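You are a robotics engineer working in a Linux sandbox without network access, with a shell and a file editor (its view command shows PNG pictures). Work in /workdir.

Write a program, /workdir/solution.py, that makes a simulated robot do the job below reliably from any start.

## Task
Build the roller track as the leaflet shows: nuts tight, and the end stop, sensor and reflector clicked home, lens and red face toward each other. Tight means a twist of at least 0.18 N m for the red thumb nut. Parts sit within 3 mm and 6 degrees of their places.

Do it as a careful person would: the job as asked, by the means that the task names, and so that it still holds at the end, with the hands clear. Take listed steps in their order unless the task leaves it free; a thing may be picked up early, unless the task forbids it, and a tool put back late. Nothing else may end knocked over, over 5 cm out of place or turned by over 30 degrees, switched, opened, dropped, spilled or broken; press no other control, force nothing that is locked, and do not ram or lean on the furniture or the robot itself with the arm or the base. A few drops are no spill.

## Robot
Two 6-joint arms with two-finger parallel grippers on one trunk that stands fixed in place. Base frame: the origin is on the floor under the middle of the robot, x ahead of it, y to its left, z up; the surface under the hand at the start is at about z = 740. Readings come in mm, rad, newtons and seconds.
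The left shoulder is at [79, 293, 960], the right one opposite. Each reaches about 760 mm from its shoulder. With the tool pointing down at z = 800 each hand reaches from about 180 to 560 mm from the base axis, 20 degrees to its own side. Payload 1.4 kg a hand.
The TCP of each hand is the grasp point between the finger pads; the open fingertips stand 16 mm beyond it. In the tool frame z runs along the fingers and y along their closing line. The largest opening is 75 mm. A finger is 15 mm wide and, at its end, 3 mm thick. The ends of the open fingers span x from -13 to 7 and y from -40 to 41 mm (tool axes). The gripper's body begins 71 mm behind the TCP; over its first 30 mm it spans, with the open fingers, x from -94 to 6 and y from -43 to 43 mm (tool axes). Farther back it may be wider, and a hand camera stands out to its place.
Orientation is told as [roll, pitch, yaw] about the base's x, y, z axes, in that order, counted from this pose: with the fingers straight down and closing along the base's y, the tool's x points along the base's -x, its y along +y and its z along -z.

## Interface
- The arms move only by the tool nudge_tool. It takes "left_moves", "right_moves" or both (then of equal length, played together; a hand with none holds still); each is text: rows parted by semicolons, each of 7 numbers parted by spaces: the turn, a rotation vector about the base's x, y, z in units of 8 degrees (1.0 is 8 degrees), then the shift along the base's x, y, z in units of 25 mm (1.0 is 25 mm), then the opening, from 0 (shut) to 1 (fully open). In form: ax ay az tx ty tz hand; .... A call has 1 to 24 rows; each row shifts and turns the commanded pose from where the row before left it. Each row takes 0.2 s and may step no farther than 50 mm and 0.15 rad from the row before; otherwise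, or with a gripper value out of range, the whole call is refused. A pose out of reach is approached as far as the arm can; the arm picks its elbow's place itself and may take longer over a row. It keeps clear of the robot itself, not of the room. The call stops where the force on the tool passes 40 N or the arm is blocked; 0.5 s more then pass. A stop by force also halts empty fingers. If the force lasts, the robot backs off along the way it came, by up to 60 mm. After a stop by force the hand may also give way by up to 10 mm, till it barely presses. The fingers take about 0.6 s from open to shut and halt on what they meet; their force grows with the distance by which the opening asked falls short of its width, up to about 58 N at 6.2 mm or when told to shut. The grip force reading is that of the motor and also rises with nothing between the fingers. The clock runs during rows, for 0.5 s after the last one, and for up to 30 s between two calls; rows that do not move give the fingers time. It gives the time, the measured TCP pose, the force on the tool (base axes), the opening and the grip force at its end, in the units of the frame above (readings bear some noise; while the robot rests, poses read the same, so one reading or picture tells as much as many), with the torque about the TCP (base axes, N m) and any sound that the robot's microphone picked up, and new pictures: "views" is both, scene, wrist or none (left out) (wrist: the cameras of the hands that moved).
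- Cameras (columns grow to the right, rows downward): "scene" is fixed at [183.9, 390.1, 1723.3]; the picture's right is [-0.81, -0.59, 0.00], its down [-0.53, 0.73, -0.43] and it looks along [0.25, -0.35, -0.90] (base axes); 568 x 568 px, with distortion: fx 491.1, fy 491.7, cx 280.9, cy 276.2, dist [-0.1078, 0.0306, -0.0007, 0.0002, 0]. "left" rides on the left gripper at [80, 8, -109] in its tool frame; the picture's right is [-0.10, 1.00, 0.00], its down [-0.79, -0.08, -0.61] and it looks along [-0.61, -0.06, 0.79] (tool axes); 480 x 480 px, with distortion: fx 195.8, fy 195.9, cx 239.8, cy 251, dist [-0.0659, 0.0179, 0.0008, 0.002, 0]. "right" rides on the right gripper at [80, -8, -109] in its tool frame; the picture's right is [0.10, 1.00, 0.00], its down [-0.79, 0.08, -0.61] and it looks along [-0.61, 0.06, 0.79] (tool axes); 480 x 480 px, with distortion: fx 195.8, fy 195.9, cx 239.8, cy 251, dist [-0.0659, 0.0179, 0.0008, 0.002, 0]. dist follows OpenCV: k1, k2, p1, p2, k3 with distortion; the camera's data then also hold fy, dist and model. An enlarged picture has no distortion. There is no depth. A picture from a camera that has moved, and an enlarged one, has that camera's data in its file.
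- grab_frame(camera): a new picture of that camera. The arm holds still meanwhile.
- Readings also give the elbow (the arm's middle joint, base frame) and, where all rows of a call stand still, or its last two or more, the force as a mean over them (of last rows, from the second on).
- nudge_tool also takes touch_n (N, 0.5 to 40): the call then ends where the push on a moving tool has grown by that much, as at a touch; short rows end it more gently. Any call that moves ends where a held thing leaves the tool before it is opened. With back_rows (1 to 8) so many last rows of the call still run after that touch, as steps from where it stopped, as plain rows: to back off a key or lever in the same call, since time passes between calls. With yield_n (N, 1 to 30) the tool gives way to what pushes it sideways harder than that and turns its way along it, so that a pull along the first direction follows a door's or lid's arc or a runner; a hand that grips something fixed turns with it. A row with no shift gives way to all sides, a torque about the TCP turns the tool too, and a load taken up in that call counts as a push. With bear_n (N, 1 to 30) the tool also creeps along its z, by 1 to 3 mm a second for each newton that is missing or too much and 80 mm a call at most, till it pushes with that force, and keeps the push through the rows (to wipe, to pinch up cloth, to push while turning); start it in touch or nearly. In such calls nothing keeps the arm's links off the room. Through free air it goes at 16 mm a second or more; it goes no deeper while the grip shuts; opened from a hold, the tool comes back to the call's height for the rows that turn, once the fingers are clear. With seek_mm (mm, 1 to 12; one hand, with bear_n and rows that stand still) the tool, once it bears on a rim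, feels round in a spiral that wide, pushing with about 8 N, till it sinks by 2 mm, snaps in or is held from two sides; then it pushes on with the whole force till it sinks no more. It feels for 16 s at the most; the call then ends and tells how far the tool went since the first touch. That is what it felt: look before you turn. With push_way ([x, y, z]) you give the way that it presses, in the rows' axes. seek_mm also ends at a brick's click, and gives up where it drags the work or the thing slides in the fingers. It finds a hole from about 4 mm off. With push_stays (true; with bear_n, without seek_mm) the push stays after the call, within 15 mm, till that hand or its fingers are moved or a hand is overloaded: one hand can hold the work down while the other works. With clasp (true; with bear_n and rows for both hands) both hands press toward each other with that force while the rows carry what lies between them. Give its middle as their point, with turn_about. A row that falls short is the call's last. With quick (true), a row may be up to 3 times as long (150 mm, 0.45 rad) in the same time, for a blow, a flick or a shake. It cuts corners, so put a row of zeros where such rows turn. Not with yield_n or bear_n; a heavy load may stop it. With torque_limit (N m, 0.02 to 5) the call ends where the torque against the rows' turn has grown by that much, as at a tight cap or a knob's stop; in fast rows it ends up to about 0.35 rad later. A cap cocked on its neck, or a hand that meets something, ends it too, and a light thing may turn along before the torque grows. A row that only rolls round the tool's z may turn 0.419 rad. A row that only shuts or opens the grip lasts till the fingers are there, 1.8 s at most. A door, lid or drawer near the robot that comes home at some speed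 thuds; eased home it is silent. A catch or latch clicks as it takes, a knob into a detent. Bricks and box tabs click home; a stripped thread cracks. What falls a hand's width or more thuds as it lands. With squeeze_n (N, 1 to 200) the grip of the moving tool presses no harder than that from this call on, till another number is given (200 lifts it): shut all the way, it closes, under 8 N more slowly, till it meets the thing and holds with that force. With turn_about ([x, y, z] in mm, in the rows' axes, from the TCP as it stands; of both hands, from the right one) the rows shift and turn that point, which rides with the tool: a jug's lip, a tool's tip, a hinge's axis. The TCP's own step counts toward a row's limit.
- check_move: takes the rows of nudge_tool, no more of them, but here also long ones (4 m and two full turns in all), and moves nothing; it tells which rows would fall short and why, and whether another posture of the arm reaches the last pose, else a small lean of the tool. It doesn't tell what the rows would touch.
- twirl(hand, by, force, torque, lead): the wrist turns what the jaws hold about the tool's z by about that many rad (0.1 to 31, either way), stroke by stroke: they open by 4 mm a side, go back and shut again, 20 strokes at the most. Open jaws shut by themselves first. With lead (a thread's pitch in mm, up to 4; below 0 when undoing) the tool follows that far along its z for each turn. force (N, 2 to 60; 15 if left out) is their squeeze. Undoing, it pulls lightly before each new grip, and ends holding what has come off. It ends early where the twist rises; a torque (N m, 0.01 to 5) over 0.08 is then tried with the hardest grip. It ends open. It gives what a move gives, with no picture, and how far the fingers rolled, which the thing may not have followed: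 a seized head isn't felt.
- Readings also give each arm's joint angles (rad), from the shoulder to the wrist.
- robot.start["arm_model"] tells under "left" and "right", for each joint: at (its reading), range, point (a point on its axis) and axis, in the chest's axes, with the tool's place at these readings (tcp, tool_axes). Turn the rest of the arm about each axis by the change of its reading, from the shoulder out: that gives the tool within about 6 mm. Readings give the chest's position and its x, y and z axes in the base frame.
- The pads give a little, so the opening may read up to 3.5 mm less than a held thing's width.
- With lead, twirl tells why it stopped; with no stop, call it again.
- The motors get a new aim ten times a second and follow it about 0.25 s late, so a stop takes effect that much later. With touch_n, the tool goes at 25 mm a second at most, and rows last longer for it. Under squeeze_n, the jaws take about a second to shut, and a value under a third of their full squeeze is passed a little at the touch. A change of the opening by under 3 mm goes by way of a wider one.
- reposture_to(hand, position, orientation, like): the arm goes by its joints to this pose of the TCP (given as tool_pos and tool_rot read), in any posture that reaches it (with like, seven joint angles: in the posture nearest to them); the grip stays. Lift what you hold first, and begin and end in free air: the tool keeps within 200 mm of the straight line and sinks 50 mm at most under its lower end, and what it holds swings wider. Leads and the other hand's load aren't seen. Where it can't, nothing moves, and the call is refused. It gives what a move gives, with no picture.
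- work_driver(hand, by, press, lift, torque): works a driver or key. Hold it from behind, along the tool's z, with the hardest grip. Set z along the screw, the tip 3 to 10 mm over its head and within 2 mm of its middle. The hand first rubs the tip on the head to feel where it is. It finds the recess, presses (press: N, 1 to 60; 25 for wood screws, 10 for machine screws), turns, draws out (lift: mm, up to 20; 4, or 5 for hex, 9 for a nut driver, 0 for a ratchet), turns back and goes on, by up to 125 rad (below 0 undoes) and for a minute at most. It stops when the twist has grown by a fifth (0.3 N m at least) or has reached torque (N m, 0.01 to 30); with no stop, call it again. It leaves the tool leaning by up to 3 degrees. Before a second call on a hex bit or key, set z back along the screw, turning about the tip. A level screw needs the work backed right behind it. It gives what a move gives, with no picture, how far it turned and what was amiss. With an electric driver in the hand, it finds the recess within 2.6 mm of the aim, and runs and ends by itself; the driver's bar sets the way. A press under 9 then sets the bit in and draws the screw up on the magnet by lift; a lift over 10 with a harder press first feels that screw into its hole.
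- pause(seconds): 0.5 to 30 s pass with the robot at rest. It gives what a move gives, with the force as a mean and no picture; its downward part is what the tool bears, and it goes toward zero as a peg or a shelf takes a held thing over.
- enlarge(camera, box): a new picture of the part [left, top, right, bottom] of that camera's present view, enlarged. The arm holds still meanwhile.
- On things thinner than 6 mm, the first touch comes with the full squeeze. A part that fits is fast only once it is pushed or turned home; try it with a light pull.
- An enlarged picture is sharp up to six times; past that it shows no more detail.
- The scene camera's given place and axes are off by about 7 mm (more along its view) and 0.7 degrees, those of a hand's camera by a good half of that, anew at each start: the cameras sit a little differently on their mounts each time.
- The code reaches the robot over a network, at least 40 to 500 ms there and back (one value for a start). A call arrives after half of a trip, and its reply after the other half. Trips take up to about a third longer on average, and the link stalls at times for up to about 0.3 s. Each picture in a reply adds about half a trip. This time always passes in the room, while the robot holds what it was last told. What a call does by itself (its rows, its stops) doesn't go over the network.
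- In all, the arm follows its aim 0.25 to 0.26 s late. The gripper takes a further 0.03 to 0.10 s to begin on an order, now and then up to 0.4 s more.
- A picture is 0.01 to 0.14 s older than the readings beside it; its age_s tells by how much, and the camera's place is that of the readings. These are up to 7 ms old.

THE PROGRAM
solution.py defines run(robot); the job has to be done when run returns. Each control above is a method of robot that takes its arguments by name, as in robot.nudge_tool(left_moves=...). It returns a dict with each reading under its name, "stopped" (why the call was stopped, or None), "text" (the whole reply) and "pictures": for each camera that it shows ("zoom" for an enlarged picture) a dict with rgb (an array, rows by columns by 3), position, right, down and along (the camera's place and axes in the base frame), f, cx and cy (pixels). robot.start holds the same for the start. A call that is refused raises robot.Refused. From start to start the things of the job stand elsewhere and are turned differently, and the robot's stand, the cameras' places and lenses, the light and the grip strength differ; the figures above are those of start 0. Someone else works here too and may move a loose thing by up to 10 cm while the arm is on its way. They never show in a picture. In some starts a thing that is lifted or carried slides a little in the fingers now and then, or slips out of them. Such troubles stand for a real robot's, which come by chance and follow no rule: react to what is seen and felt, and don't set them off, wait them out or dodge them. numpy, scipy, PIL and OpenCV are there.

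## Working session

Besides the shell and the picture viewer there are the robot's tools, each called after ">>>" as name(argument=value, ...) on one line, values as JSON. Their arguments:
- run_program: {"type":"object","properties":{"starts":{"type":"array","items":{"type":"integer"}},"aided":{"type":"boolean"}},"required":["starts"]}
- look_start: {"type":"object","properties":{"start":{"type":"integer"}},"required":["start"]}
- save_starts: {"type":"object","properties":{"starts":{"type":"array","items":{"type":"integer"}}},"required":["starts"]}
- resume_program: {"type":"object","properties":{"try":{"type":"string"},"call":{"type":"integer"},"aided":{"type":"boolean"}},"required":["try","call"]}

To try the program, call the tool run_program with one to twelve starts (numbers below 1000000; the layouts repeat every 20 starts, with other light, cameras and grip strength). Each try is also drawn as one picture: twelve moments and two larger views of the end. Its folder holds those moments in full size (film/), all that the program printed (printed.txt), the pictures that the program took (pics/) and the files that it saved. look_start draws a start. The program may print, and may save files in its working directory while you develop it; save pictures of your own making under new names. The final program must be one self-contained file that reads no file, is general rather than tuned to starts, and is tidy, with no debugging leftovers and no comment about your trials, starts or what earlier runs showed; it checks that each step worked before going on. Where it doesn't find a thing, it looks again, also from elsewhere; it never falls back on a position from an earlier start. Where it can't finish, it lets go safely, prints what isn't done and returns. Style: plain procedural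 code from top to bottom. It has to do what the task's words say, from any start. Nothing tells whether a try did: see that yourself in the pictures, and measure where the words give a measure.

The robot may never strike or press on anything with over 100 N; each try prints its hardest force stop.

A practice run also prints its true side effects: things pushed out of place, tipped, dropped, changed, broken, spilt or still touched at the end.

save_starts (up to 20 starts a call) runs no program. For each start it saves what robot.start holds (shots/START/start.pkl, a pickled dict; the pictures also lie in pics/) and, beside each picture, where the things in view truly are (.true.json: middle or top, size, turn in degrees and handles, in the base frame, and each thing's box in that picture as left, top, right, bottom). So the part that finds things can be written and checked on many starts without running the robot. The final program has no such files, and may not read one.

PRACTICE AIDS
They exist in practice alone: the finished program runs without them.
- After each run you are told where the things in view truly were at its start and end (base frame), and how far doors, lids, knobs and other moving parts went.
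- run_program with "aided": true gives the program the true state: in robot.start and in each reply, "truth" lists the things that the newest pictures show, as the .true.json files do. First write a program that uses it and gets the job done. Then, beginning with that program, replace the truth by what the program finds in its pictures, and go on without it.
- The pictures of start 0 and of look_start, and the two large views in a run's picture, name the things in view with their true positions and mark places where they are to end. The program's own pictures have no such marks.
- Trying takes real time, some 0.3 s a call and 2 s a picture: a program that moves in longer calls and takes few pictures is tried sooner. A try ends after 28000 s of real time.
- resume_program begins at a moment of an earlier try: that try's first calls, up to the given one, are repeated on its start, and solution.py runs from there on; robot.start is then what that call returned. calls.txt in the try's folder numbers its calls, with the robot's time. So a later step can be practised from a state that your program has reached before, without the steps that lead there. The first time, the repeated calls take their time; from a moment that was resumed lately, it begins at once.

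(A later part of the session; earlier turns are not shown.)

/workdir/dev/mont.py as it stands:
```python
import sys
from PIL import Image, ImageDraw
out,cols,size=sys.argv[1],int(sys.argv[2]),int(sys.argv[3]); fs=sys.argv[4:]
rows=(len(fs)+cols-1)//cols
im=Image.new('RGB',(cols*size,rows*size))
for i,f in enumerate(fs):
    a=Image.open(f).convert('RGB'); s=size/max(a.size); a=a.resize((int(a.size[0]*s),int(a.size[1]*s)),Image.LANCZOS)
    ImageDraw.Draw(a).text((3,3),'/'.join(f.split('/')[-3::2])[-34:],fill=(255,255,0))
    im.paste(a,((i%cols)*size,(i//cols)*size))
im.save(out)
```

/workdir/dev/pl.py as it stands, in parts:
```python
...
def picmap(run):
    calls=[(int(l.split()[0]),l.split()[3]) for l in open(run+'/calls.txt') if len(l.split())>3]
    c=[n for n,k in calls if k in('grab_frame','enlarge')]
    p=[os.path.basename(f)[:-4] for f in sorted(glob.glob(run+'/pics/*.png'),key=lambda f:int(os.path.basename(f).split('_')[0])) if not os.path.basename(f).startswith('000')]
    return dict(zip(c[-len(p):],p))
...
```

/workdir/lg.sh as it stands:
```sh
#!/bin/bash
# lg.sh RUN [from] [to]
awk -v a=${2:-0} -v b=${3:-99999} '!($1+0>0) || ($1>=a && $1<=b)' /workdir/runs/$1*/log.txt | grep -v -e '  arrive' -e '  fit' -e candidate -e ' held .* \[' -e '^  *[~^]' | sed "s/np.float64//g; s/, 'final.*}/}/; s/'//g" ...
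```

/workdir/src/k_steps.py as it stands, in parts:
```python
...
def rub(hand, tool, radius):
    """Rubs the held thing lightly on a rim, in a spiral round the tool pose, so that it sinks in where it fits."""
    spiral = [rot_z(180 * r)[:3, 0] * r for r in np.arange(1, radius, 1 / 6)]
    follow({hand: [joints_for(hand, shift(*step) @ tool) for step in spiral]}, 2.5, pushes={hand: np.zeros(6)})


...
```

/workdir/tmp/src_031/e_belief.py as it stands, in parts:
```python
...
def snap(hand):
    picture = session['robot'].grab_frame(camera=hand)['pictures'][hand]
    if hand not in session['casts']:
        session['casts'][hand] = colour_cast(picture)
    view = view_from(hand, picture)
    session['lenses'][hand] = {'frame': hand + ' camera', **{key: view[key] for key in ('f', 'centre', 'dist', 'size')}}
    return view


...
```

>>> run_program(starts=[20,23,36,31,38,30,21,22])

```text
start 20: the program ran to its end; ended at 1775 s after 1081 calls; force stops 0; side effects: none; picture: runs/031_start20/film.png
truly, at the start (base frame, mm): notched rail middle [576.0, 264.0, 757.0], turned 90.0 degrees; guide strip middle [585.0, -435.0, 746.0], turned -91.0 degrees; notched rail middle [690.0, 228.0, 757.0], turned -92.0 degrees; guide strip middle [633.0, -439.0, 746.0], turned -85.0 degrees; steel roller middle [447.0, 334.0, 760.0], turned -87.0 degrees; steel roller middle [443.0, 406.0, 760.0], turned -87.0 degrees; steel roller middle [453.0, 191.0, 760.0], turned -87.0 degrees; steel roller middle [448.0, 298.0, 760.0], turned -87.0 degrees; orange roller middle [451.0, 227.0, 760.0], turned -87.0 degrees; steel roller middle [450.0, 263.0, 760.0], turned -87.0 degrees; orange roller middle [445.0, 370.0, 760.0], turned -87.0 degrees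; red thumb nut middle [714.0, -304.0, 747.0], turned -17.0 degrees; red thumb nut middle [729.0, -128.0, 747.0], turned 149.0 degrees; red thumb nut middle [324.0, -303.0, 747.0], turned 20.0 degrees; red thumb nut middle [429.0, -575.0, 747.0], turned -2.0 degrees; end stop middle [428.0, -454.0, 776.0], turned -89.0 degrees
truly, at the end (base frame, mm): notched rail middle [501.0, -78.0, 769.0], turned 91.0 degrees; guide strip middle [502.0, -79.0, 792.0], turned 91.0 degrees; notched rail middle [377.0, -80.0, 769.0], turned -89.0 degrees; guide strip middle [377.0, -80.0, 792.0], turned 91.0 degrees; steel roller middle [437.0, -15.0, 779.0], turned -89.0 degrees; steel roller middle [437.0, 17.0, 779.0], turned -89.0 degrees; steel roller middle [438.0, -143.0, 779.0], turned 91.0 degrees; steel roller middle [438.0, -47.0, 779.0], turned -89.0 degrees; orange roller middle [439.0, -175.0, 779.0], turned -89.0 degrees; steel roller middle [437.0, -78.0, 779.0], turned 91.0 degrees; orange roller middle [438.0, -111.0, 779.0], turned -89.0 degrees; red thumb nut middle [504.0, -204.0, 805.0], turned -37.0 degrees; red thumb nut middle [380.0, -206.0, 805.0], turned -3.0 degrees; red thumb nut middle [500.0, 46.0, 805.0], turned 109.0 degrees; red thumb nut middle [376.0, 44.0, 805.0], turned -152.0 degrees; end stop middle [442.0, -236.0, 782.0], turned -89.0 degrees
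failed []
real 2419 s

start 23: the program ran to its end; ended at 2512 s after 1649 calls; force stops 1, the hardest at 40 N; side effects: none; picture: runs/031_start23/film.png
truly, at the start (base frame, mm): notched rail middle [620.0, 411.0, 757.0], turned -80.0 degrees; guide strip middle [614.0, -284.0, 746.0], turned -85.0 degrees; notched rail middle [732.0, 413.0, 757.0], turned -91.0 degrees; guide strip middle [689.0, -302.0, 746.0], turned -84.0 degrees; steel roller middle [470.0, 443.0, 760.0], turned -101.0 degrees; steel roller middle [483.0, 514.0, 760.0], turned -101.0 degrees; steel roller middle [444.0, 302.0, 760.0], turned -101.0 degrees; steel roller middle [463.0, 408.0, 760.0], turned -101.0 degrees; orange roller middle [450.0, 337.0, 760.0], turned -101.0 degrees; steel roller middle [457.0, 373.0, 760.0], turned -101.0 degrees; orange roller middle [477.0, 478.0, 760.0], turned -101.0 degrees; red thumb nut middle [405.0, -258.0, 747.0], turned 15.0 degrees; red thumb nut middle [417.0, -99.0, 747.0], turned -89.0 degrees; red thumb nut middle [549.0, -430.0, 747.0], turned 40.0 degrees; red thumb nut middle [543.0, -221.0, 747.0], turned -170.0 degrees; end stop middle [475.0, -305.0, 776.0], turned -90.0 degrees
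truly, at the end (base frame, mm): notched rail middle [487.0, 73.0, 769.0], turned 90.0 degrees; guide strip middle [487.0, 71.0, 792.0], turned 90.0 degrees; notched rail middle [362.0, 73.0, 769.0], turned 90.0 degrees; guide strip middle [363.0, 73.0, 792.0], turned 90.0 degrees; steel roller middle [426.0, 137.0, 779.0], turned -90.0 degrees; steel roller middle [423.0, 169.0, 779.0], turned -90.0 degrees; steel roller middle [423.0, 9.0, 779.0], turned -90.0 degrees; steel roller middle [425.0, 105.0, 779.0], turned -90.0 degrees; orange roller middle [423.0, -22.0, 779.0], turned -90.0 degrees; steel roller middle [424.0, 74.0, 779.0], turned -90.0 degrees; orange roller middle [423.0, 42.0, 779.0], turned -90.0 degrees; red thumb nut middle [487.0, -53.0, 805.0], turned -12.0 degrees; red thumb nut middle [363.0, 197.0, 805.0], turned -34.0 degrees; red thumb nut middle [363.0, -53.0, 805.0], turned 48.0 degrees; red thumb nut middle [487.0, 197.0, 805.0], turned -147.0 degrees; end stop middle [425.0, -84.0, 782.0], turned -90.0 degrees
failed ['sensor', 'reflector']
real 3731 s

start 36: the program ran to its end; ended at 1846 s after 1180 calls; force stops 0; side effects: none; picture: runs/031_start36/film.png
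truly, at the start (base frame, mm): notched rail middle [559.0, 417.0, 757.0], turned 91.0 degrees; guide strip middle [570.0, -260.0, 746.0], turned -87.0 degrees; notched rail middle [628.0, 419.0, 757.0], turned -84.0 degrees; guide strip middle [706.0, -351.0, 746.0], turned -104.0 degrees; steel roller middle [430.0, 441.0, 760.0], turned -93.0 degrees; steel roller middle [433.0, 513.0, 760.0], turned -93.0 degrees; steel roller middle [423.0, 298.0, 760.0], turned -93.0 degrees; steel roller middle [428.0, 405.0, 760.0], turned -93.0 degrees; orange roller middle [425.0, 333.0, 760.0], turned -93.0 degrees; steel roller middle [427.0, 370.0, 760.0], turned -93.0 degrees; orange roller middle [431.0, 477.0, 760.0], turned -93.0 degrees; red thumb nut middle [491.0, -410.0, 747.0], turned 111.0 degrees; red thumb nut middle [505.0, -202.0, 747.0], turned 148.0 degrees; red thumb nut middle [348.0, -296.0, 747.0], turned 111.0 degrees; red thumb nut middle [507.0, -271.0, 747.0], turned -119.0 degrees; end stop middle [425.0, -305.0, 776.0], turned -90.0 degrees
truly, at the end (base frame, mm): notched rail middle [487.0, 75.0, 769.0], turned -89.0 degrees; guide strip middle [487.0, 73.0, 792.0], turned -89.0 degrees; notched rail middle [363.0, 73.0, 769.0], turned 91.0 degrees; guide strip middle [363.0, 72.0, 792.0], turned -89.0 degrees; steel roller middle [426.0, 138.0, 779.0], turned -89.0 degrees; steel roller middle [425.0, 170.0, 779.0], turned -89.0 degrees; steel roller middle [424.0, 11.0, 779.0], turned -89.0 degrees; steel roller middle [425.0, 106.0, 779.0], turned -89.0 degrees; orange roller middle [428.0, -21.0, 779.0], turned -89.0 degrees; steel roller middle [424.0, 75.0, 779.0], turned -89.0 degrees; orange roller middle [427.0, 42.0, 779.0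], turned -89.0 degrees; red thumb nut middle [489.0, -51.0, 805.0], turned 114.0 degrees; red thumb nut middle [486.0, 199.0, 805.0], turned -88.0 degrees; red thumb nut middle [362.0, 197.0, 805.0], turned 36.0 degrees; red thumb nut middle [365.0, -53.0, 805.0], turned 142.0 degrees; end stop middle [428.0, -83.0, 782.0], turned -89.0 degrees
failed []
real 2653 s

start 31: the program ran to its end; ended at 1205 s after 899 calls; force stops 0; side effects: none; picture: runs/031_start31/film.png
truly, at the start (base frame, mm): notched rail middle [637.0, 365.0, 757.0], turned 94.0 degrees; guide strip middle [635.0, -325.0, 746.0], turned -89.0 degrees; notched rail middle [796.0, 428.0, 757.0], turned -111.0 degrees; guide strip middle [680.0, -319.0, 746.0], turned 91.0 degrees; steel roller middle [467.0, 399.0, 760.0], turned -77.0 degrees; steel roller middle [450.0, 469.0, 760.0], turned -77.0 degrees; steel roller middle [500.0, 260.0, 760.0], turned -77.0 degrees; steel roller middle [475.0, 364.0, 760.0], turned -77.0 degrees; orange roller middle [492.0, 294.0, 760.0], turned -77.0 degrees; steel roller middle [484.0, 330.0, 760.0], turned -77.0 degrees; orange roller middle [459.0, 434.0, 760.0], turned -77.0 degrees; red thumb nut middle [580.0, -370.0, 747.0], turned 58.0 degrees; red thumb nut middle [534.0, -257.0, 747.0], turned -153.0 degrees; red thumb nut middle [382.0, -220.0, 747.0], turned 134.0 degrees; red thumb nut middle [459.0, -405.0, 747.0], turned 120.0 degrees; end stop middle [455.0, -340.0, 776.0], turned -89.0 degrees
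truly, at the end (base frame, mm): notched rail middle [506.0, 20.0, 769.0], turned 89.0 degrees; guide strip middle [506.0, 20.0, 792.0], turned 89.0 degrees; notched rail middle [381.0, 21.0, 769.0], turned -91.0 degrees; guide strip middle [390.0, -398.0, 746.0], turned -90.0 degrees; steel roller middle [444.0, 85.0, 779.0], turned -91.0 degrees; steel roller middle [443.0, 117.0, 779.0], turned -90.0 degrees; steel roller middle [441.0, -43.0, 779.0], turned -91.0 degrees; steel roller middle [442.0, 53.0, 779.0], turned -91.0 degrees; orange roller middle [443.0, -75.0, 779.0], turned -90.0 degrees; steel roller middle [442.0, 21.0, 779.0], turned -91.0 degrees; orange roller middle [442.0, -12.0, 779.0], turned -91.0 degrees; red thumb nut middle [489.0, -515.0, 747.0], turned 44.0 degrees; red thumb nut middle [534.0, -257.0, 747.0], turned -153.0 degrees; red thumb nut middle [382.0, -220.0, 747.0], turned 134.0 degrees; red thumb nut middle [459.0, -405.0, 747.0], turned 120.0 degrees; end stop middle [442.0, -135.0, 782.0], turned -91.0 degrees
failed ['strip 2']
real 1610 s

start 38: the program ran to its end; ended at 182 s after 118 calls; force stops 0; side effects: none; picture: runs/031_start38/film.png
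truly, at the start (base frame, mm): notched rail middle [596.0, 385.0, 757.0], turned 96.0 degrees; guide strip middle [588.0, -319.0, 746.0], turned -86.0 degrees; notched rail middle [778.0, 452.0, 757.0], turned 128.0 degrees; guide strip middle [656.0, -322.0, 746.0], turned -89.0 degrees; steel roller middle [418.0, 399.0, 760.0], turned -69.0 degrees; steel roller middle [392.0, 466.0, 760.0], turned -69.0 degrees; steel roller middle [470.0, 265.0, 760.0], turned -69.0 degrees; steel roller middle [431.0, 365.0, 760.0], turned -69.0 degrees; orange roller middle [458.0, 298.0, 760.0], turned -69.0 degrees; steel roller middle [444.0, 333.0, 760.0], turned -69.0 degrees; orange roller middle [405.0, 433.0, 760.0], turned -69.0 degrees; red thumb nut middle [336.0, -358.0, 747.0], turned 83.0 degrees; red thumb nut middle [406.0, -473.0, 747.0], turned -48.0 degrees; red thumb nut middle [717.0, -410.0, 747.0], turned -131.0 degrees; red thumb nut middle [507.0, -446.0, 747.0], turned -27.0 degrees; end stop middle [421.0, -341.0, 776.0], turned -97.0 degrees
truly, at the end (base frame, mm): notched rail middle [573.0, 378.0, 748.0], turned 104.0 degrees; guide strip middle [588.0, -319.0, 746.0], turned -86.0 degrees; notched rail middle [778.0, 452.0, 757.0], turned 128.0 degrees; guide strip middle [656.0, -322.0, 746.0], turned -89.0 degrees; steel roller middle [418.0, 399.0, 760.0], turned -69.0 degrees; steel roller middle [392.0, 466.0, 760.0], turned -69.0 degrees; steel roller middle [470.0, 265.0, 760.0], turned -69.0 degrees; steel roller middle [431.0, 365.0, 760.0], turned -69.0 degrees; orange roller middle [458.0, 298.0, 760.0], turned -69.0 degrees; steel roller middle [444.0, 333.0, 760.0], turned -69.0 degrees; orange roller middle [405.0, 433.0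, 760.0], turned -69.0 degrees; red thumb nut middle [336.0, -358.0, 747.0], turned 83.0 degrees; red thumb nut middle [406.0, -473.0, 747.0], turned -48.0 degrees; red thumb nut middle [717.0, -410.0, 747.0], turned -131.0 degrees; red thumb nut middle [507.0, -446.0, 747.0], turned -27.0 degrees; end stop middle [421.0, -341.0, 776.0], turned -97.0 degrees
failed ['rail 1']
real 208 s

start 30: the program ran to its end; ended at 3180 s after 1647 calls; force stops 0; side effects: none; picture: runs/031_start30/film.png
truly, at the start (base frame, mm): notched rail middle [592.0, 359.0, 757.0], turned -93.0 degrees; guide strip middle [581.0, -312.0, 746.0], turned -90.0 degrees; notched rail middle [664.0, 361.0, 757.0], turned -95.0 degrees; guide strip middle [634.0, -351.0, 746.0], turned -92.0 degrees; steel roller middle [457.0, 390.0, 760.0], turned -102.0 degrees; steel roller middle [472.0, 461.0, 760.0], turned -102.0 degrees; steel roller middle [427.0, 250.0, 760.0], turned -102.0 degrees; steel roller middle [449.0, 355.0, 760.0], turned -102.0 degrees; orange roller middle [434.0, 285.0, 760.0], turned -102.0 degrees; steel roller middle [442.0, 321.0, 760.0], turned -102.0 degrees; orange roller middle [464.0, 426.0, 760.0], turned -102.0 degrees; red thumb nut middle [730.0, -208.0, 747.0], turned -151.0 degrees; red thumb nut middle [794.0, -309.0, 747.0], turned -132.0 degrees; red thumb nut middle [404.0, -429.0, 747.0], turned -107.0 degrees; red thumb nut middle [515.0, -432.0, 747.0], turned -171.0 degrees; end stop middle [514.0, -338.0, 776.0], turned -71.0 degrees
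truly, at the end (base frame, mm): 
failed ['nut 4']
real 3465 s

start 21: the program ran to its end; ended at 1767 s after 1172 calls; force stops 13, the hardest at 40 N; side effects: none; picture: runs/031_start21/film.png
truly, at the start (base frame, mm): notched rail middle [699.0, 367.0, 757.0], turned 83.0 degrees; guide strip middle [745.0, -322.0, 746.0], turned -96.0 degrees; notched rail middle [575.0, 439.0, 757.0], turned -64.0 degrees; guide strip middle [584.0, -351.0, 746.0], turned 94.0 degrees; steel roller middle [390.0, 458.0, 760.0], turned -89.0 degrees; steel roller middle [388.0, 530.0, 760.0], turned -89.0 degrees; steel roller middle [393.0, 315.0, 760.0], turned -89.0 degrees; steel roller middle [390.0, 422.0, 760.0], turned -89.0 degrees; orange roller middle [392.0, 350.0, 760.0], turned -89.0 degrees; steel roller middle [391.0, 387.0, 760.0], turned -89.0 degrees; orange roller middle [389.0, 494.0, 760.0], turned -89.0 degrees; red thumb nut middle [368.0, -212.0, 747.0], turned -75.0 degrees; red thumb nut middle [345.0, -321.0, 747.0], turned -101.0 degrees; red thumb nut middle [380.0, 31.0, 747.0], turned -146.0 degrees; red thumb nut middle [641.0, -171.0, 747.0], turned -104.0 degrees; end stop middle [470.0, -338.0, 776.0], turned -105.0 degrees
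truly, at the end (base frame, mm): notched rail middle [398.0, 68.0, 769.0], turned -89.0 degrees; guide strip middle [398.0, 68.0, 792.0], turned -89.0 degrees; notched rail middle [522.0, 70.0, 769.0], turned -89.0 degrees; guide strip middle [522.0, 69.0, 792.0], turned -89.0 degrees; steel roller middle [457.0, 133.0, 779.0], turned -89.0 degrees; steel roller middle [456.0, 165.0, 779.0], turned -89.0 degrees; steel roller middle [459.0, 6.0, 779.0], turned -89.0 degrees; steel roller middle [458.0, 101.0, 779.0], turned -89.0 degrees; orange roller middle [460.0, -27.0, 779.0], turned -89.0 degrees; steel roller middle [461.0, 69.0, 779.0], turned -89.0 degrees; orange roller middle [459.0, 37.0, 779.0], turned -89.0 degrees; red thumb nut middle [520.0, 194.0, 805.0], turned -47.0 degrees; red thumb nut middle [396.0, 192.0, 805.0], turned 2.0 degrees; red thumb nut middle [525.0, -56.0, 811.0], turned -144.0 degrees; red thumb nut middle [627.0, -128.0, 747.0], turned -119.0 degrees; end stop middle [464.0, -88.0, 782.0], turned -89.0 degrees
failed ['nut 1', 'reflector']
real 2284 s

start 22: the program ran to its end; ended at 2126 s after 1065 calls; force stops 0; side effects: none; picture: runs/031_start22/film.png
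truly, at the start (base frame, mm): notched rail middle [575.0, 289.0, 757.0], turned -88.0 degrees; guide strip middle [562.0, -432.0, 746.0], turned 89.0 degrees; notched rail middle [643.0, 306.0, 757.0], turned -87.0 degrees; guide strip middle [742.0, -462.0, 746.0], turned 64.0 degrees; steel roller middle [446.0, 310.0, 760.0], turned -98.0 degrees; steel roller middle [457.0, 381.0, 760.0], turned -98.0 degrees; steel roller middle [425.0, 169.0, 760.0], turned -98.0 degrees; steel roller middle [441.0, 275.0, 760.0], turned -98.0 degrees; orange roller middle [430.0, 203.0, 760.0], turned -98.0 degrees; steel roller middle [436.0, 240.0, 760.0], turned -98.0 degrees; orange roller middle [451.0, 346.0, 760.0], turned -98.0 degrees; red thumb nut middle [372.0, -554.0, 747.0], turned 15.0 degrees; red thumb nut middle [639.0, -332.0, 747.0], turned -146.0 degrees; red thumb nut middle [634.0, -509.0, 747.0], turned 100.0 degrees; red thumb nut middle [427.0, -522.0, 747.0], turned 79.0 degrees; end stop middle [429.0, -455.0, 776.0], turned -83.0 degrees
truly, at the end (base frame, mm): notched rail middle [503.0, -77.0, 769.0], turned -90.0 degrees; guide strip middle [503.0, -77.0, 792.0], turned -90.0 degrees; notched rail middle [378.0, -77.0, 769.0], turned -90.0 degrees; guide strip middle [378.0, -78.0, 792.0], turned 90.0 degrees; steel roller middle [441.0, -14.0, 779.0], turned -90.0 degrees; steel roller middle [439.0, 19.0, 779.0], turned -90.0 degrees; steel roller middle [438.0, -141.0, 779.0], turned 90.0 degrees; steel roller middle [441.0, -45.0, 779.0], turned -90.0 degrees; orange roller middle [439.0, -174.0, 779.0], turned -90.0 degrees; steel roller middle [438.0, -76.0, 779.0], turned -90.0 degrees; orange roller middle [438.0, -109.0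, 779.0], turned -90.0 degrees; red thumb nut middle [426.0, 54.0, 759.0], turned -79.0 degrees; red thumb nut middle [503.0, 47.0, 805.0], turned 162.0 degrees; red thumb nut middle [470.0, -546.0, 747.0], turned 84.0 degrees; red thumb nut middle [427.0, -522.0, 747.0], turned 79.0 degrees; end stop middle [441.0, -233.0, 782.0], turned -91.0 degrees
failed ['nut 2']
real 3641 s
```

```bash
cd /workdir; sed -n '7,18p;241,252p' tmp/ps.log; pkill -f 'seq 1 200'; for s in 20 36 23 31 38 30 21 22; do echo "== $s"; grep -h -e TROUBLE -e GIVEUP runs/031_start$s/log.txt | cut -c1-130; grep -h STEP runs/031_start$s/log.txt | awk '{printf "%s ", $NF} END {print ""}'; done
```

```text
23:53:48
Mem:            3984         617        3300          13         302        3366
%CPU   RSS     TIME CMD
23:54:18
Mem:            3984        1330        2544          13         345        2653
%CPU   RSS     TIME CMD
00:13:19
Mem:            3984        1359        2256          13         615        2625
%CPU   RSS     TIME CMD
00:13:49
Mem:            3984        1358        2260          13         613        2625
%CPU   RSS     TIME CMD
== 20
  92  138.2 TROUBLE the rail 2 has slipped out
  93  139.4 TROUBLE the arm did not get there: stopped in row 1 (left hand): the held thing left the tool; the commanded pose is n
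1015 1673.0 TROUBLE the sensor faces another way
50 104 48 56 52 52 62 51 50 62 89 222 204 228 227 40 50 51 
== 36
 153  220.2 TROUBLE the rail 2 does not go home
 856 1331.4 TROUBLE the fingers missed the nut 3
1141 1790.2 TROUBLE the arm did not get there: stopped in row 5 (right hand): the arm was blocked; the commanded pose is now the m
67 126 47 51 40 46 44 44 55 125 113 179 183 271 188 47 47 101 
== 23
  84  128.7 TROUBLE the fingers missed the rail 1
1058 1720.8 TROUBLE the sensor faces another way
1125 1811.1 TROUBLE the sensor does not click
1166 1858.3 TROUBLE the sensor does not click
1197 1897.2 TROUBLE the sensor does not click
1230 1938.7 TROUBLE the arm did not get there: out of reach, approached as far as the arm can: row 3
1263 1977.7 TROUBLE the sensor does not click
1263 1977.7 GIVEUP sensor the sensor does not click
1383 2152.3 TROUBLE the reflector does not go in
1457 2252.1 TROUBLE the arm did not get there: stopped in row 4 (right hand): the force on the tool passed its limit at 40 N (the 
1496 2307.8 TROUBLE the arm did not get there: stopped in row 5 (right hand): the arm was blocked; the commanded pose is now the m
1534 2358.2 TROUBLE the reflector does not click
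1589 2424.5 TROUBLE the reflector does not click
1634 2483.0 TROUBLE the reflector does not click
1634 2483.0 GIVEUP reflector the reflector does not click
114 102 51 51 51 42 47 44 56 144 103 212 166 191 184 50 
== 31
  25   43.0 TROUBLE the sensor faces another way
 194  276.5 TROUBLE the rail 2 does not go home
 445  614.8 TROUBLE the orange 1 has not stayed in its place
 521  715.7 TROUBLE the orange 2 has not stayed in its place
 666  920.6 TROUBLE the strip 2 does not go home
 689  944.5 TROUBLE the strip 2 does not go home
 713  970.8 TROUBLE the strip 2 does not go home
 735  995.4 TROUBLE the strip 2 does not go home
 763 1023.5 TROUBLE the strip 2 does not go home
 787 1049.1 TROUBLE the strip 2 does not go home
 787 1049.1 GIVEUP strip 2 the strip 2 does not go home
77 124 49 48 44 47 41 128 100 100 33 36 46 
== 38
  60   82.3 TROUBLE the arm did not get there: stopped in row 8 (left hand): the held thing left the tool; the commanded pose is n
  83  121.8 TROUBLE the rail 1 had moved
 102  156.0 TROUBLE the rail 1 had moved
 107  164.4 TROUBLE the rail 1 had moved
 112  169.9 TROUBLE the rail 1 had moved
 117  176.1 TROUBLE the rail 1 had moved
 117  176.1 GIVEUP rail 1 the rail 1 had moved

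== 30
 488  891.8 TROUBLE the strip 1 does not go home
 548 1004.9 TROUBLE the strip 2 had moved
 974 1857.4 TROUBLE the nut 4 had moved
1103 2113.0 TROUBLE the nut 4 does not come within reach
1239 2375.7 TROUBLE the nut 4 does not come within reach
1374 2645.4 TROUBLE the nut 4 does not come within reach
1508 2906.6 TROUBLE the nut 4 does not come within reach
1644 3170.3 TROUBLE the nut 4 does not come within reach
1644 3170.3 GIVEUP nut 4 the nut 4 does not come within reach
95 118 61 61 63 60 54 59 60 248 108 252 245 260 
== 21
  25   45.6 TROUBLE the sensor cannot be made out
 158  242.2 TROUBLE the fingers missed the rail 2
 204  304.1 TROUBLE the arm did not get there: stopped in row 13 (left hand): the force on the tool passed its limit at 40 N (the 
 239  346.4 TROUBLE the arm did not get there: out of reach, approached as far as the arm can: row 1
 503  713.7 TROUBLE the orange 1 has not stayed in its place
 580  834.7 TROUBLE the arm did not get there: stopped in row 7 (right hand): the held thing left the tool; the commanded pose is 
 991 1486.2 TROUBLE the fingers missed the nut 1
 996 1494.6 TROUBLE the arm did not get there: stopped in row 8 (right hand): the force on the tool passed its limit at 40 N (the 
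1002 1504.2 TROUBLE the arm did not get there: stopped in row 8 (right hand): the force on the tool passed its limit at 40 N (the 
1004 1507.3 TROUBLE the arm did not get there: stopped in row 7 (right hand): the force on the tool passed its limit at 40 N (the 
1006 1510.1 TROUBLE the arm did not get there: stopped in row 6 (right hand): the force on the tool passed its limit at 40 N (the 
1008 1512.6 TROUBLE the arm did not get there: stopped in row 5 (right hand): the force on the tool passed its limit at 40 N (the 
1008 1512.6 GIVEUP nut 1 the arm did not get there: stopped in row 5 (right hand): the force on the tool passed its limit at 40 N 
1096 1642.1 TROUBLE the arm did not get there: stopped in row 6 (right hand): the force on the tool passed its limit at 40 N (the 
1098 1645.0 TROUBLE the arm did not get there: stopped in row 7 (right hand): the force on the tool passed its limit at 40 N (the 
1100 1648.0 TROUBLE the arm did not get there: stopped in row 7 (right hand): the force on the tool passed its limit at 40 N (the 
1107 1662.1 TROUBLE the arm did not get there: stopped in row 8 (right hand): the force on the tool passed its limit at 40 N (the 
1109 1664.9 TROUBLE the arm did not get there: stopped in row 6 (right hand): the force on the tool passed its limit at 40 N (the 
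1118 1681.4 TROUBLE the arm did not get there: stopped in row 5 (right hand): the force on the tool passed its limit at 40 N (the 
1118 1681.4 GIVEUP reflector the arm did not get there: stopped in row 5 (right hand): the force on the tool passed its limit at 4
1120 1684.2 TROUBLE the arm did not get there: stopped in row 6 (right hand): the force on the tool passed its limit at 40 N (the 
1170 1761.4 TROUBLE the reflector is lost
55 243 55 51 45 45 46 102 44 87 124 201 199 40 40 
== 22
 527  753.1 TROUBLE the strip 2 had moved
 747 1103.6 TROUBLE the nut 2 has not stayed in its place
 779 1214.3 TROUBLE the nut 2 had moved
 797 1292.5 TROUBLE the nut 2 had moved
 885 1666.6 TROUBLE the nut 2 had moved
 938 1889.2 TROUBLE the nut 2 had moved
 961 1981.0 TROUBLE the nut 2 had moved
 961 1981.0 GIVEUP nut 2 the nut 2 had moved
55 87 44 49 53 50 51 53 47 61 174 219 36 40 52 
```

View /workdir/runs/031_start20/film.png

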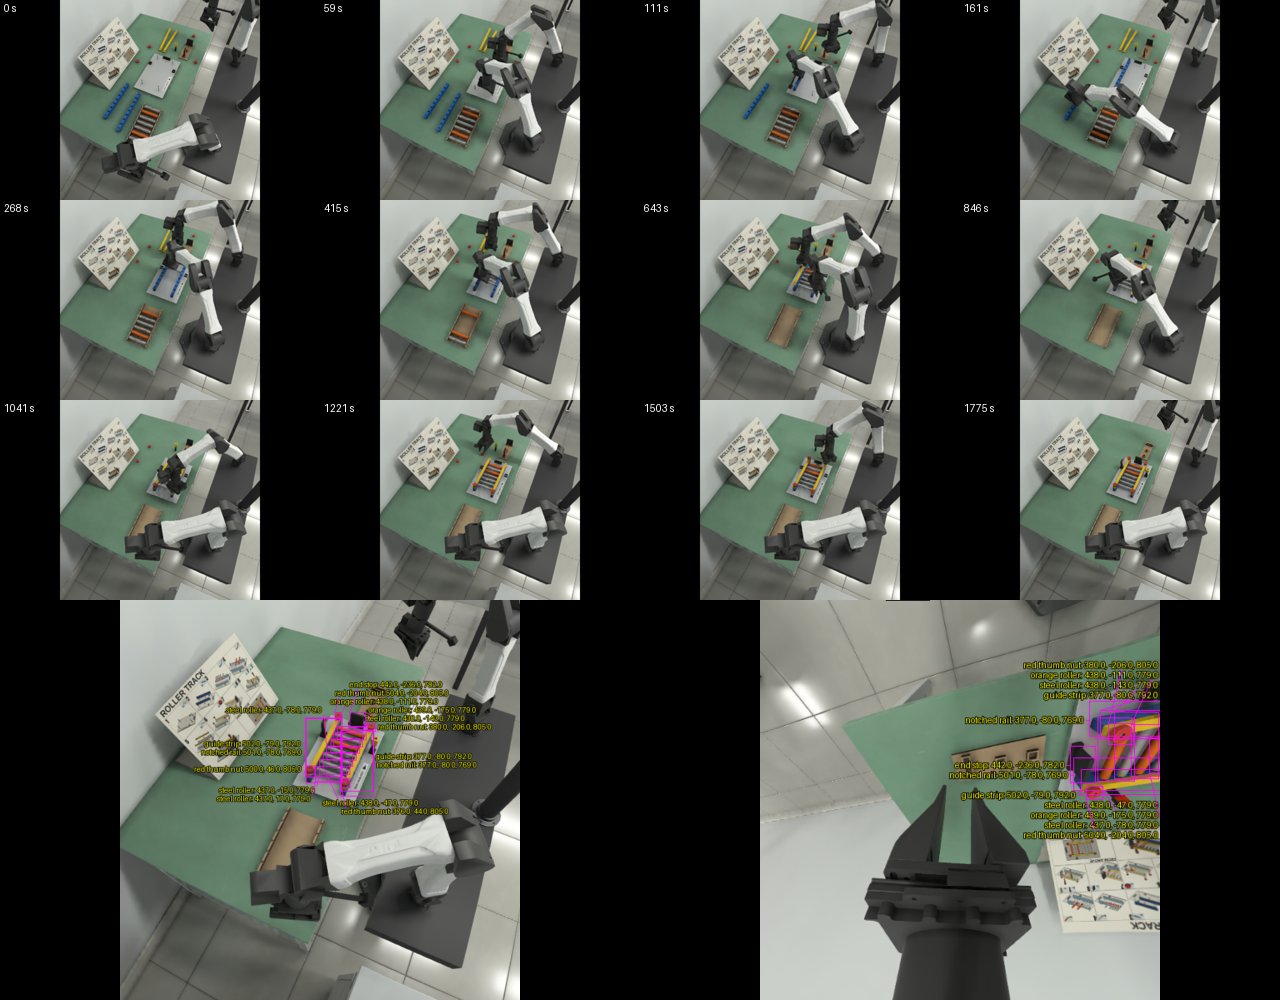

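```bash
cd /workdir
sed -i "s/grep -v -e '  arrive'/grep -v -e 'stops so far' -e '  arrive'/" lg.sh; W=190 ./lg.sh 031_start20 76 125; echo; W=190 ./lg.sh 031_start38 22 102
```

```text
  79  116.0 FITTED rail 1 True [[0.05, -0.41, -0.09], [0.05, -0.24, -0.01]]
  79  116.0 CHECKPOINT rail 1 fitted resume at 78
  79  116.0 STEP rail 1 took 50
  79  116.0 take left rail 2 {pitch: 40, width: 25.8, opening: 28.400000000000002, loose: 28.400000000000002} [687.49, 213.84, 739.86] 0.12
  89  134.8 miss rail 2 [-0.54, -0.58, -0.55, 0.0, -0.0, -0.0]
  90  136.1 width rail 2 24.8
  92  138.2 TROUBLE the rail 2 has slipped out
  93  139.4 TROUBLE the arm did not get there: stopped in row 1 (left hand): the held thing left the tool; the commanded pose is now the measured one
  96  143.5 CALL reposture_to {hand: left, position: [701.2186968713718, 241.40907492214131, 879.9600888970881], like: [0.10031611208060955, 1.0372199695845077, 0.0, 0.8443568072489052, 0.44
  99  146.4 take left rail 2 {pitch: 40, width: 25.8, opening: 28.400000000000002, loose: 28.400000000000002} [679.36, 220.87, 740.17] 0.03
 108  160.6 miss rail 2 [0.41, -0.97, 0.29, 0.0, 0.0, 0.0]
 109  161.9 width rail 2 24.8
 111  164.0 park rail 2 [550.0, 260.0, 740.17] 90.0
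 116  174.2 landed rail 2 [-1.98, 0.18, -0.58, 0.0, 0.01, -0.0]
 120  178.6 take left rail 2 {pitch: 10, width: 16, opening: 28, loose: 28} [549.31, 260.13, 740.18] 0.06
 125  189.2 miss rail 2 [-0.14, -0.68, -0.28, 0.01, 0.0, -0.0]

  31   45.7 plate [-85.26, -0.32, 0.0, -0.0, -0.0, -0.0] {left: 8.0, right: 8.0}
  34   48.3 plate [-50.58, 1.25, -0.0, -0.0, -0.0, -0.01] {left: (8.180413892680697), right: (8.696085743431453)}
  37   51.3 plate [-4.53, -0.11, -0.0, -0.0, -0.0, -0.01] {left: (6.941297747283218), right: (7.9075610145293735)}
  43   57.5 CHECKPOINT plate resume at 41
  43   57.5 take left rail 1 {pitch: 20, width: 25.8, opening: 28.400000000000002, loose: 28.400000000000002} [589.72, 378.57, 740.46] 0.02
  56   76.8 miss rail 1 [1.65, 0.4, 1.32, 0.0, 0.0, 0.0]
  57   78.0 width rail 1 24.7
  59   80.0 park rail 1 [570.0, 380.0, 740.5] 119.99999999999999
  60   82.3 TROUBLE the arm did not get there: stopped in row 8 (left hand): the held thing left the tool; the commanded pose is now the measured one
  63   85.3 CALL reposture_to {hand: left, position: [577.9709010200058, 368.9147303838116, 975.948734763655], like: [-0.12449479340775033, 0.9470412395239328, 0.0, 0.45884356450430247, 1.32
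  78  113.1 take left rail 1 {pitch: 30, width: 16, opening: 28, loose: 28} [567.9, 376.97, 740.56] 0.69
  83  121.8 TROUBLE the rail 1 had moved
  83  121.8 take left rail 1 {pitch: 30, width: 16, opening: 28, loose: 28} [562.41, 373.93, 740.36] 0.41
 102  156.0 TROUBLE the rail 1 had moved
 102  156.0 take left rail 1 {pitch: 30, width: 16, opening: 28, loose: 28} [565.44, 374.5, 740.34] 0.58
```

```bash
cd /workdir && grep -h -e 'width rail' -e 'take left rail' -e 'take right rail' -e 'miss rail' -e 'slipped' -e 'left the tool' runs/031_start*/log.txt runs/029_start*/log.txt | sed "s/'opening.*}//; s/'//g" | cut -c1-120 | grep -v CALL | awk '/take/{printf "\n%s", $0; next} {printf " | %s", substr($0,13,45)}' | grep '25.8'; echo; awk '$1>=84 && $1<=98' runs/031_start20/log.txt | cut -c1-200 | grep -v 'stops so far'; cat > dev/pic.py <<'EOF'
# pic.py RUN OUT call...  : montage of the raw pictures taken at these calls
import sys,glob,os,cv2,numpy as np
run=glob.glob('/workdir/runs/'+sys.argv[1])[0]
calls=[(int(l.split()[0]),l.split()[3]) for l in open(run+'/calls.txt') if len(l.split())>3]
c=[n for n,k in calls if k in('grab_frame','enlarge')]
p=[f for f in sorted(glob.glob(run+'/pics/*.png'),key=lambda f:int(os.path.basename(f).split('_')[0])) if not os.path.basename(f).startswith('000')]
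m=dict(zip(c[-len(p):],p)); ims=[]
S=int(os.environ.get('S',480))
for a in sys.argv[3:]:
    if a.startswith('ov'): im=cv2.imread(f'{run}/ov/{int(a[2:]):04d}.jpg')
    else: k=min(m,key=lambda k:abs(k-int(a))); a=str(k); im=cv2.imread(m[k])
    im=cv2.resize(im,(S,S),interpolation=cv2.INTER_AREA if im.shape[0]>S else cv2.INTER_CUBIC); cv2.putText(im,a,(4,16),0,0.55,(0,0,255),2); ims.append(im)
n=int(os.environ.get('C',3)); n=min(n,len(ims))
while len(ims)%n: ims.append(ims[0]*0)
cv2.imwrite(sys.argv[2],np.vstack([np.hstack(ims[i:i+n]) for i in range(0,len(ims),n)]))
EOF
python dev/pic.py 031_start20 tmp/a.png 85 92 95; python dev/pic.py 031_start38 tmp/b.png 52 59 62; python dev/mont.py tmp/m.png 1 1440 tmp/a.png tmp/b.png 2>/dev/null; python -c "
import cv2,numpy as np
cv2.imwrite('/workdir/tmp/m.png',np.vstack([cv2.imread('/workdir/tmp/a.png'),cv2.imread('/workdir/tmp/b.png')]))"
```

```text
  79  116.0 take left rail 2 {pitch: 40, width: 25.8,  [687.49, 213.84, 739.86] 0.12 | miss rail 2 [-0.54, -0.58, -0.55, 0.0, -0.0,  | width rail 2 24.8 | TROUBLE the rail 2 has slipped out | TROUBLE the arm did not get there: stopped in
  99  146.4 take left rail 2 {pitch: 40, width: 25.8,  [679.36, 220.87, 740.17] 0.03 | miss rail 2 [0.41, -0.97, 0.29, 0.0, 0.0, 0.0 | width rail 2 24.8
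 119  180.8 take left rail 2 {pitch: 40, width: 25.8,  [690.33, 351.5, 739.71] 0.16 | miss rail 2 [-0.41, 0.01, 0.13, -0.0, -0.0, - | width rail 2 24.8
 110  147.0 take left rail 2 {pitch: 30, width: 25.8,  [639.29, 320.57, 736.99] 0.01 | miss rail 2 [-0.12, 0.12, 1.3, 0.0, -0.01, 0. | width rail 2 24.8
  67   99.2 take left rail 1 {pitch: 30, width: 25.8,  [618.98, 419.14, 738.52] 0.01 | miss rail 1 [-11.02, -1.95, -0.02, -0.01, -0. | width rail 1 0.0
  86  132.1 take left rail 1 {pitch: 30, width: 25.8,  [619.15, 418.97, 738.7] 0.01 | miss rail 1 [-0.85, -0.87, -0.92, 0.0, 0.01,  | width rail 1 24.9
 144  213.1 take left rail 2 {pitch: 55, width: 25.8,  [731.0, 421.21, 739.41] 0.11 | miss rail 2 [0.56, -0.28, 0.93, 0.0, -0.01, - | width rail 2 24.9
  46   78.7 take left rail 2 {pitch: 20, width: 25.8,  [596.95, 351.95, 739.51] 0.04 | miss rail 2 [0.87, -0.69, 1.54, 0.01, 0.01, 0 | width rail 2 24.9
  97  174.1 take left rail 1 {pitch: 35, width: 25.8,  [669.33, 353.53, 740.57] 0.13 | miss rail 1 [0.09, 0.02, 1.49, 0.0, -0.0, 0.0 | width rail 1 24.9
  71  106.3 take left rail 1 {pitch: 30, width: 25.8,  [640.62, 361.27, 737.25] 0.06 | miss rail 1 [1.39, -0.47, 0.82, -0.0, 0.0, -0 | width rail 1 24.8
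 125  182.8 take left rail 2 {pitch: 60, width: 25.8,  [798.11, 422.3, 738.08] 1.83 | miss rail 2 [1.74, -0.24, -0.02, 0.0, 0.0, -0 | width rail 2 24.8
  95  128.8 take left rail 2 {pitch: 30, width: 25.8,  [621.85, 437.29, 738.35] 0.01 | miss rail 2 [0.08, -0.03, 1.04, -0.0, -0.01,  | width rail 2 25.0
  43   57.5 take left rail 1 {pitch: 20, width: 25.8,  [589.72, 378.57, 740.46] 0.02 | miss rail 1 [1.65, 0.4, 1.32, 0.0, 0.0, 0.0] | width rail 1 24.7 | TROUBLE the arm did not get there: stopped in
  84  136.2 take left rail 2 {pitch: 40, width: 25.8,  [687.42, 211.81, 739.65] 0.13 | miss rail 2 [-5.86, -0.35, 0.25, 0.01, -0.01, | width rail 2 24.8 | TROUBLE the rail 2 has slipped out | TROUBLE the arm did not get there: stopped in
  71  110.3 take left rail 1 {pitch: 30, width: 25.8,  [641.26, 360.62, 738.54] 0.06 | miss rail 1 [-0.36, 0.62, -0.96, -0.0, -0.0,  | width rail 1 24.6
  75  104.6 take left rail 2 {pitch: 30, width: 25.8,  [622.03, 435.96, 740.35] 0.01 | miss rail 2 [0.03, -0.77, 0.19, 0.0, -0.0, 0. | width rail 2 24.8
  68  103.8 take left rail 1 {pitch: 30, width: 25.8,  [621.56, 417.64, 740.57] 0.01 | miss rail 1 [0.25, 0.35, 0.16, -0.0, 0.0, -0. | width rail 1 24.8
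 126  198.9 take left rail 2 {pitch: 55, width: 25.8,  [734.17, 420.56, 740.27] 0.13 | miss rail 2 [-0.36, 0.24, 2.06, -0.0, -0.02,  | width rail 2 24.8

  84  128.6   fit rail 2 ov129 share 0.98 sup 0.93 n 191 surprise 0.7 slack 0
  85  130.0   arrive l free move [4. 0. 2.] off [-0.42  0.2  -1.13] dq [ 0  4 -5  6  1  3] F [-0.4 -0.5  0.7]
  86  131.1   arrive l free move [-0. -0. -0.] off [ 0.45  0.06 -0.39] dq [ 0  1  0 -3  0  0] F [-7.5  0.5  0.4]
  87  132.2   arrive l free move [-0. -0. -0.] off [ 0.11  0.06 -0.31] dq [ 0 -1  3 -4  1  1] F [-3.   0.1  1.2]
  88  133.3   arrive l free move [-0.  0.  4.] off [-4.67  0.79 -5.23] dq [ 0  3  5 13  1  0] F [ 8.5 -0.6 -2.8]
  89  134.8   arrive l free move [ 5. -1. -8.] off [ 0.03 -0.59  0.77] dq [ 0 -2  3 -2 -1  3] F [ 1.2 -0.7  1. ]
  89  134.8 miss rail 2 [-0.54, -0.58, -0.55, 0.0, -0.0, -0.0]
  90  136.1 width rail 2 24.8
  91  138.2   arrive l free move [ 0. -0. 25.] off [ 7.64 -0.55 12.96] dq [  0 -16  -1 -24   1   0] F [ 0.6 -0.3 -2.1]
  92  138.2 TROUBLE the rail 2 has slipped out
  93  139.4 CALL nudge_tool {'left_moves': 2} -> stopped in row 1 (left hand): the held thing left the tool; the commanded pose is now the measured one | stopped in row 1 (left hand): the held thing l
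  93  139.4 TROUBLE the arm did not get there: stopped in row 1 (left hand): the held thing left the tool; the commanded pose is now the measured one
  94  140.5   arrive l push move [0. 0. 0.] off [ 2.3  -0.24  1.7 ] dq [  0   0  -1 -10   0   0] F [-2.7  0.5 -1.5]
  95  142.6   arrive l free move [ 0.  0. 30.] off [ 6.39 -0.39  9.03] dq [  0  -1 -18 -11   1   0] F [-1.8  0.4 -2. ]
  96  143.5 CALL reposture_to {'hand': 'left', 'position': [701.2186968713718, 241.40907492214131, 879.9600888970881], 'like': [0.10031611208060955, 1.0372199695845077, 0.0, 0.8443568072489052, 0.4433
  98  146.4   arrive l free move [-0.  0. 70.] off [-0.2   0.8   0.31] dq [ -1 -11  22 -13   1   0] F [-7.4  1.7 -1.9]
```

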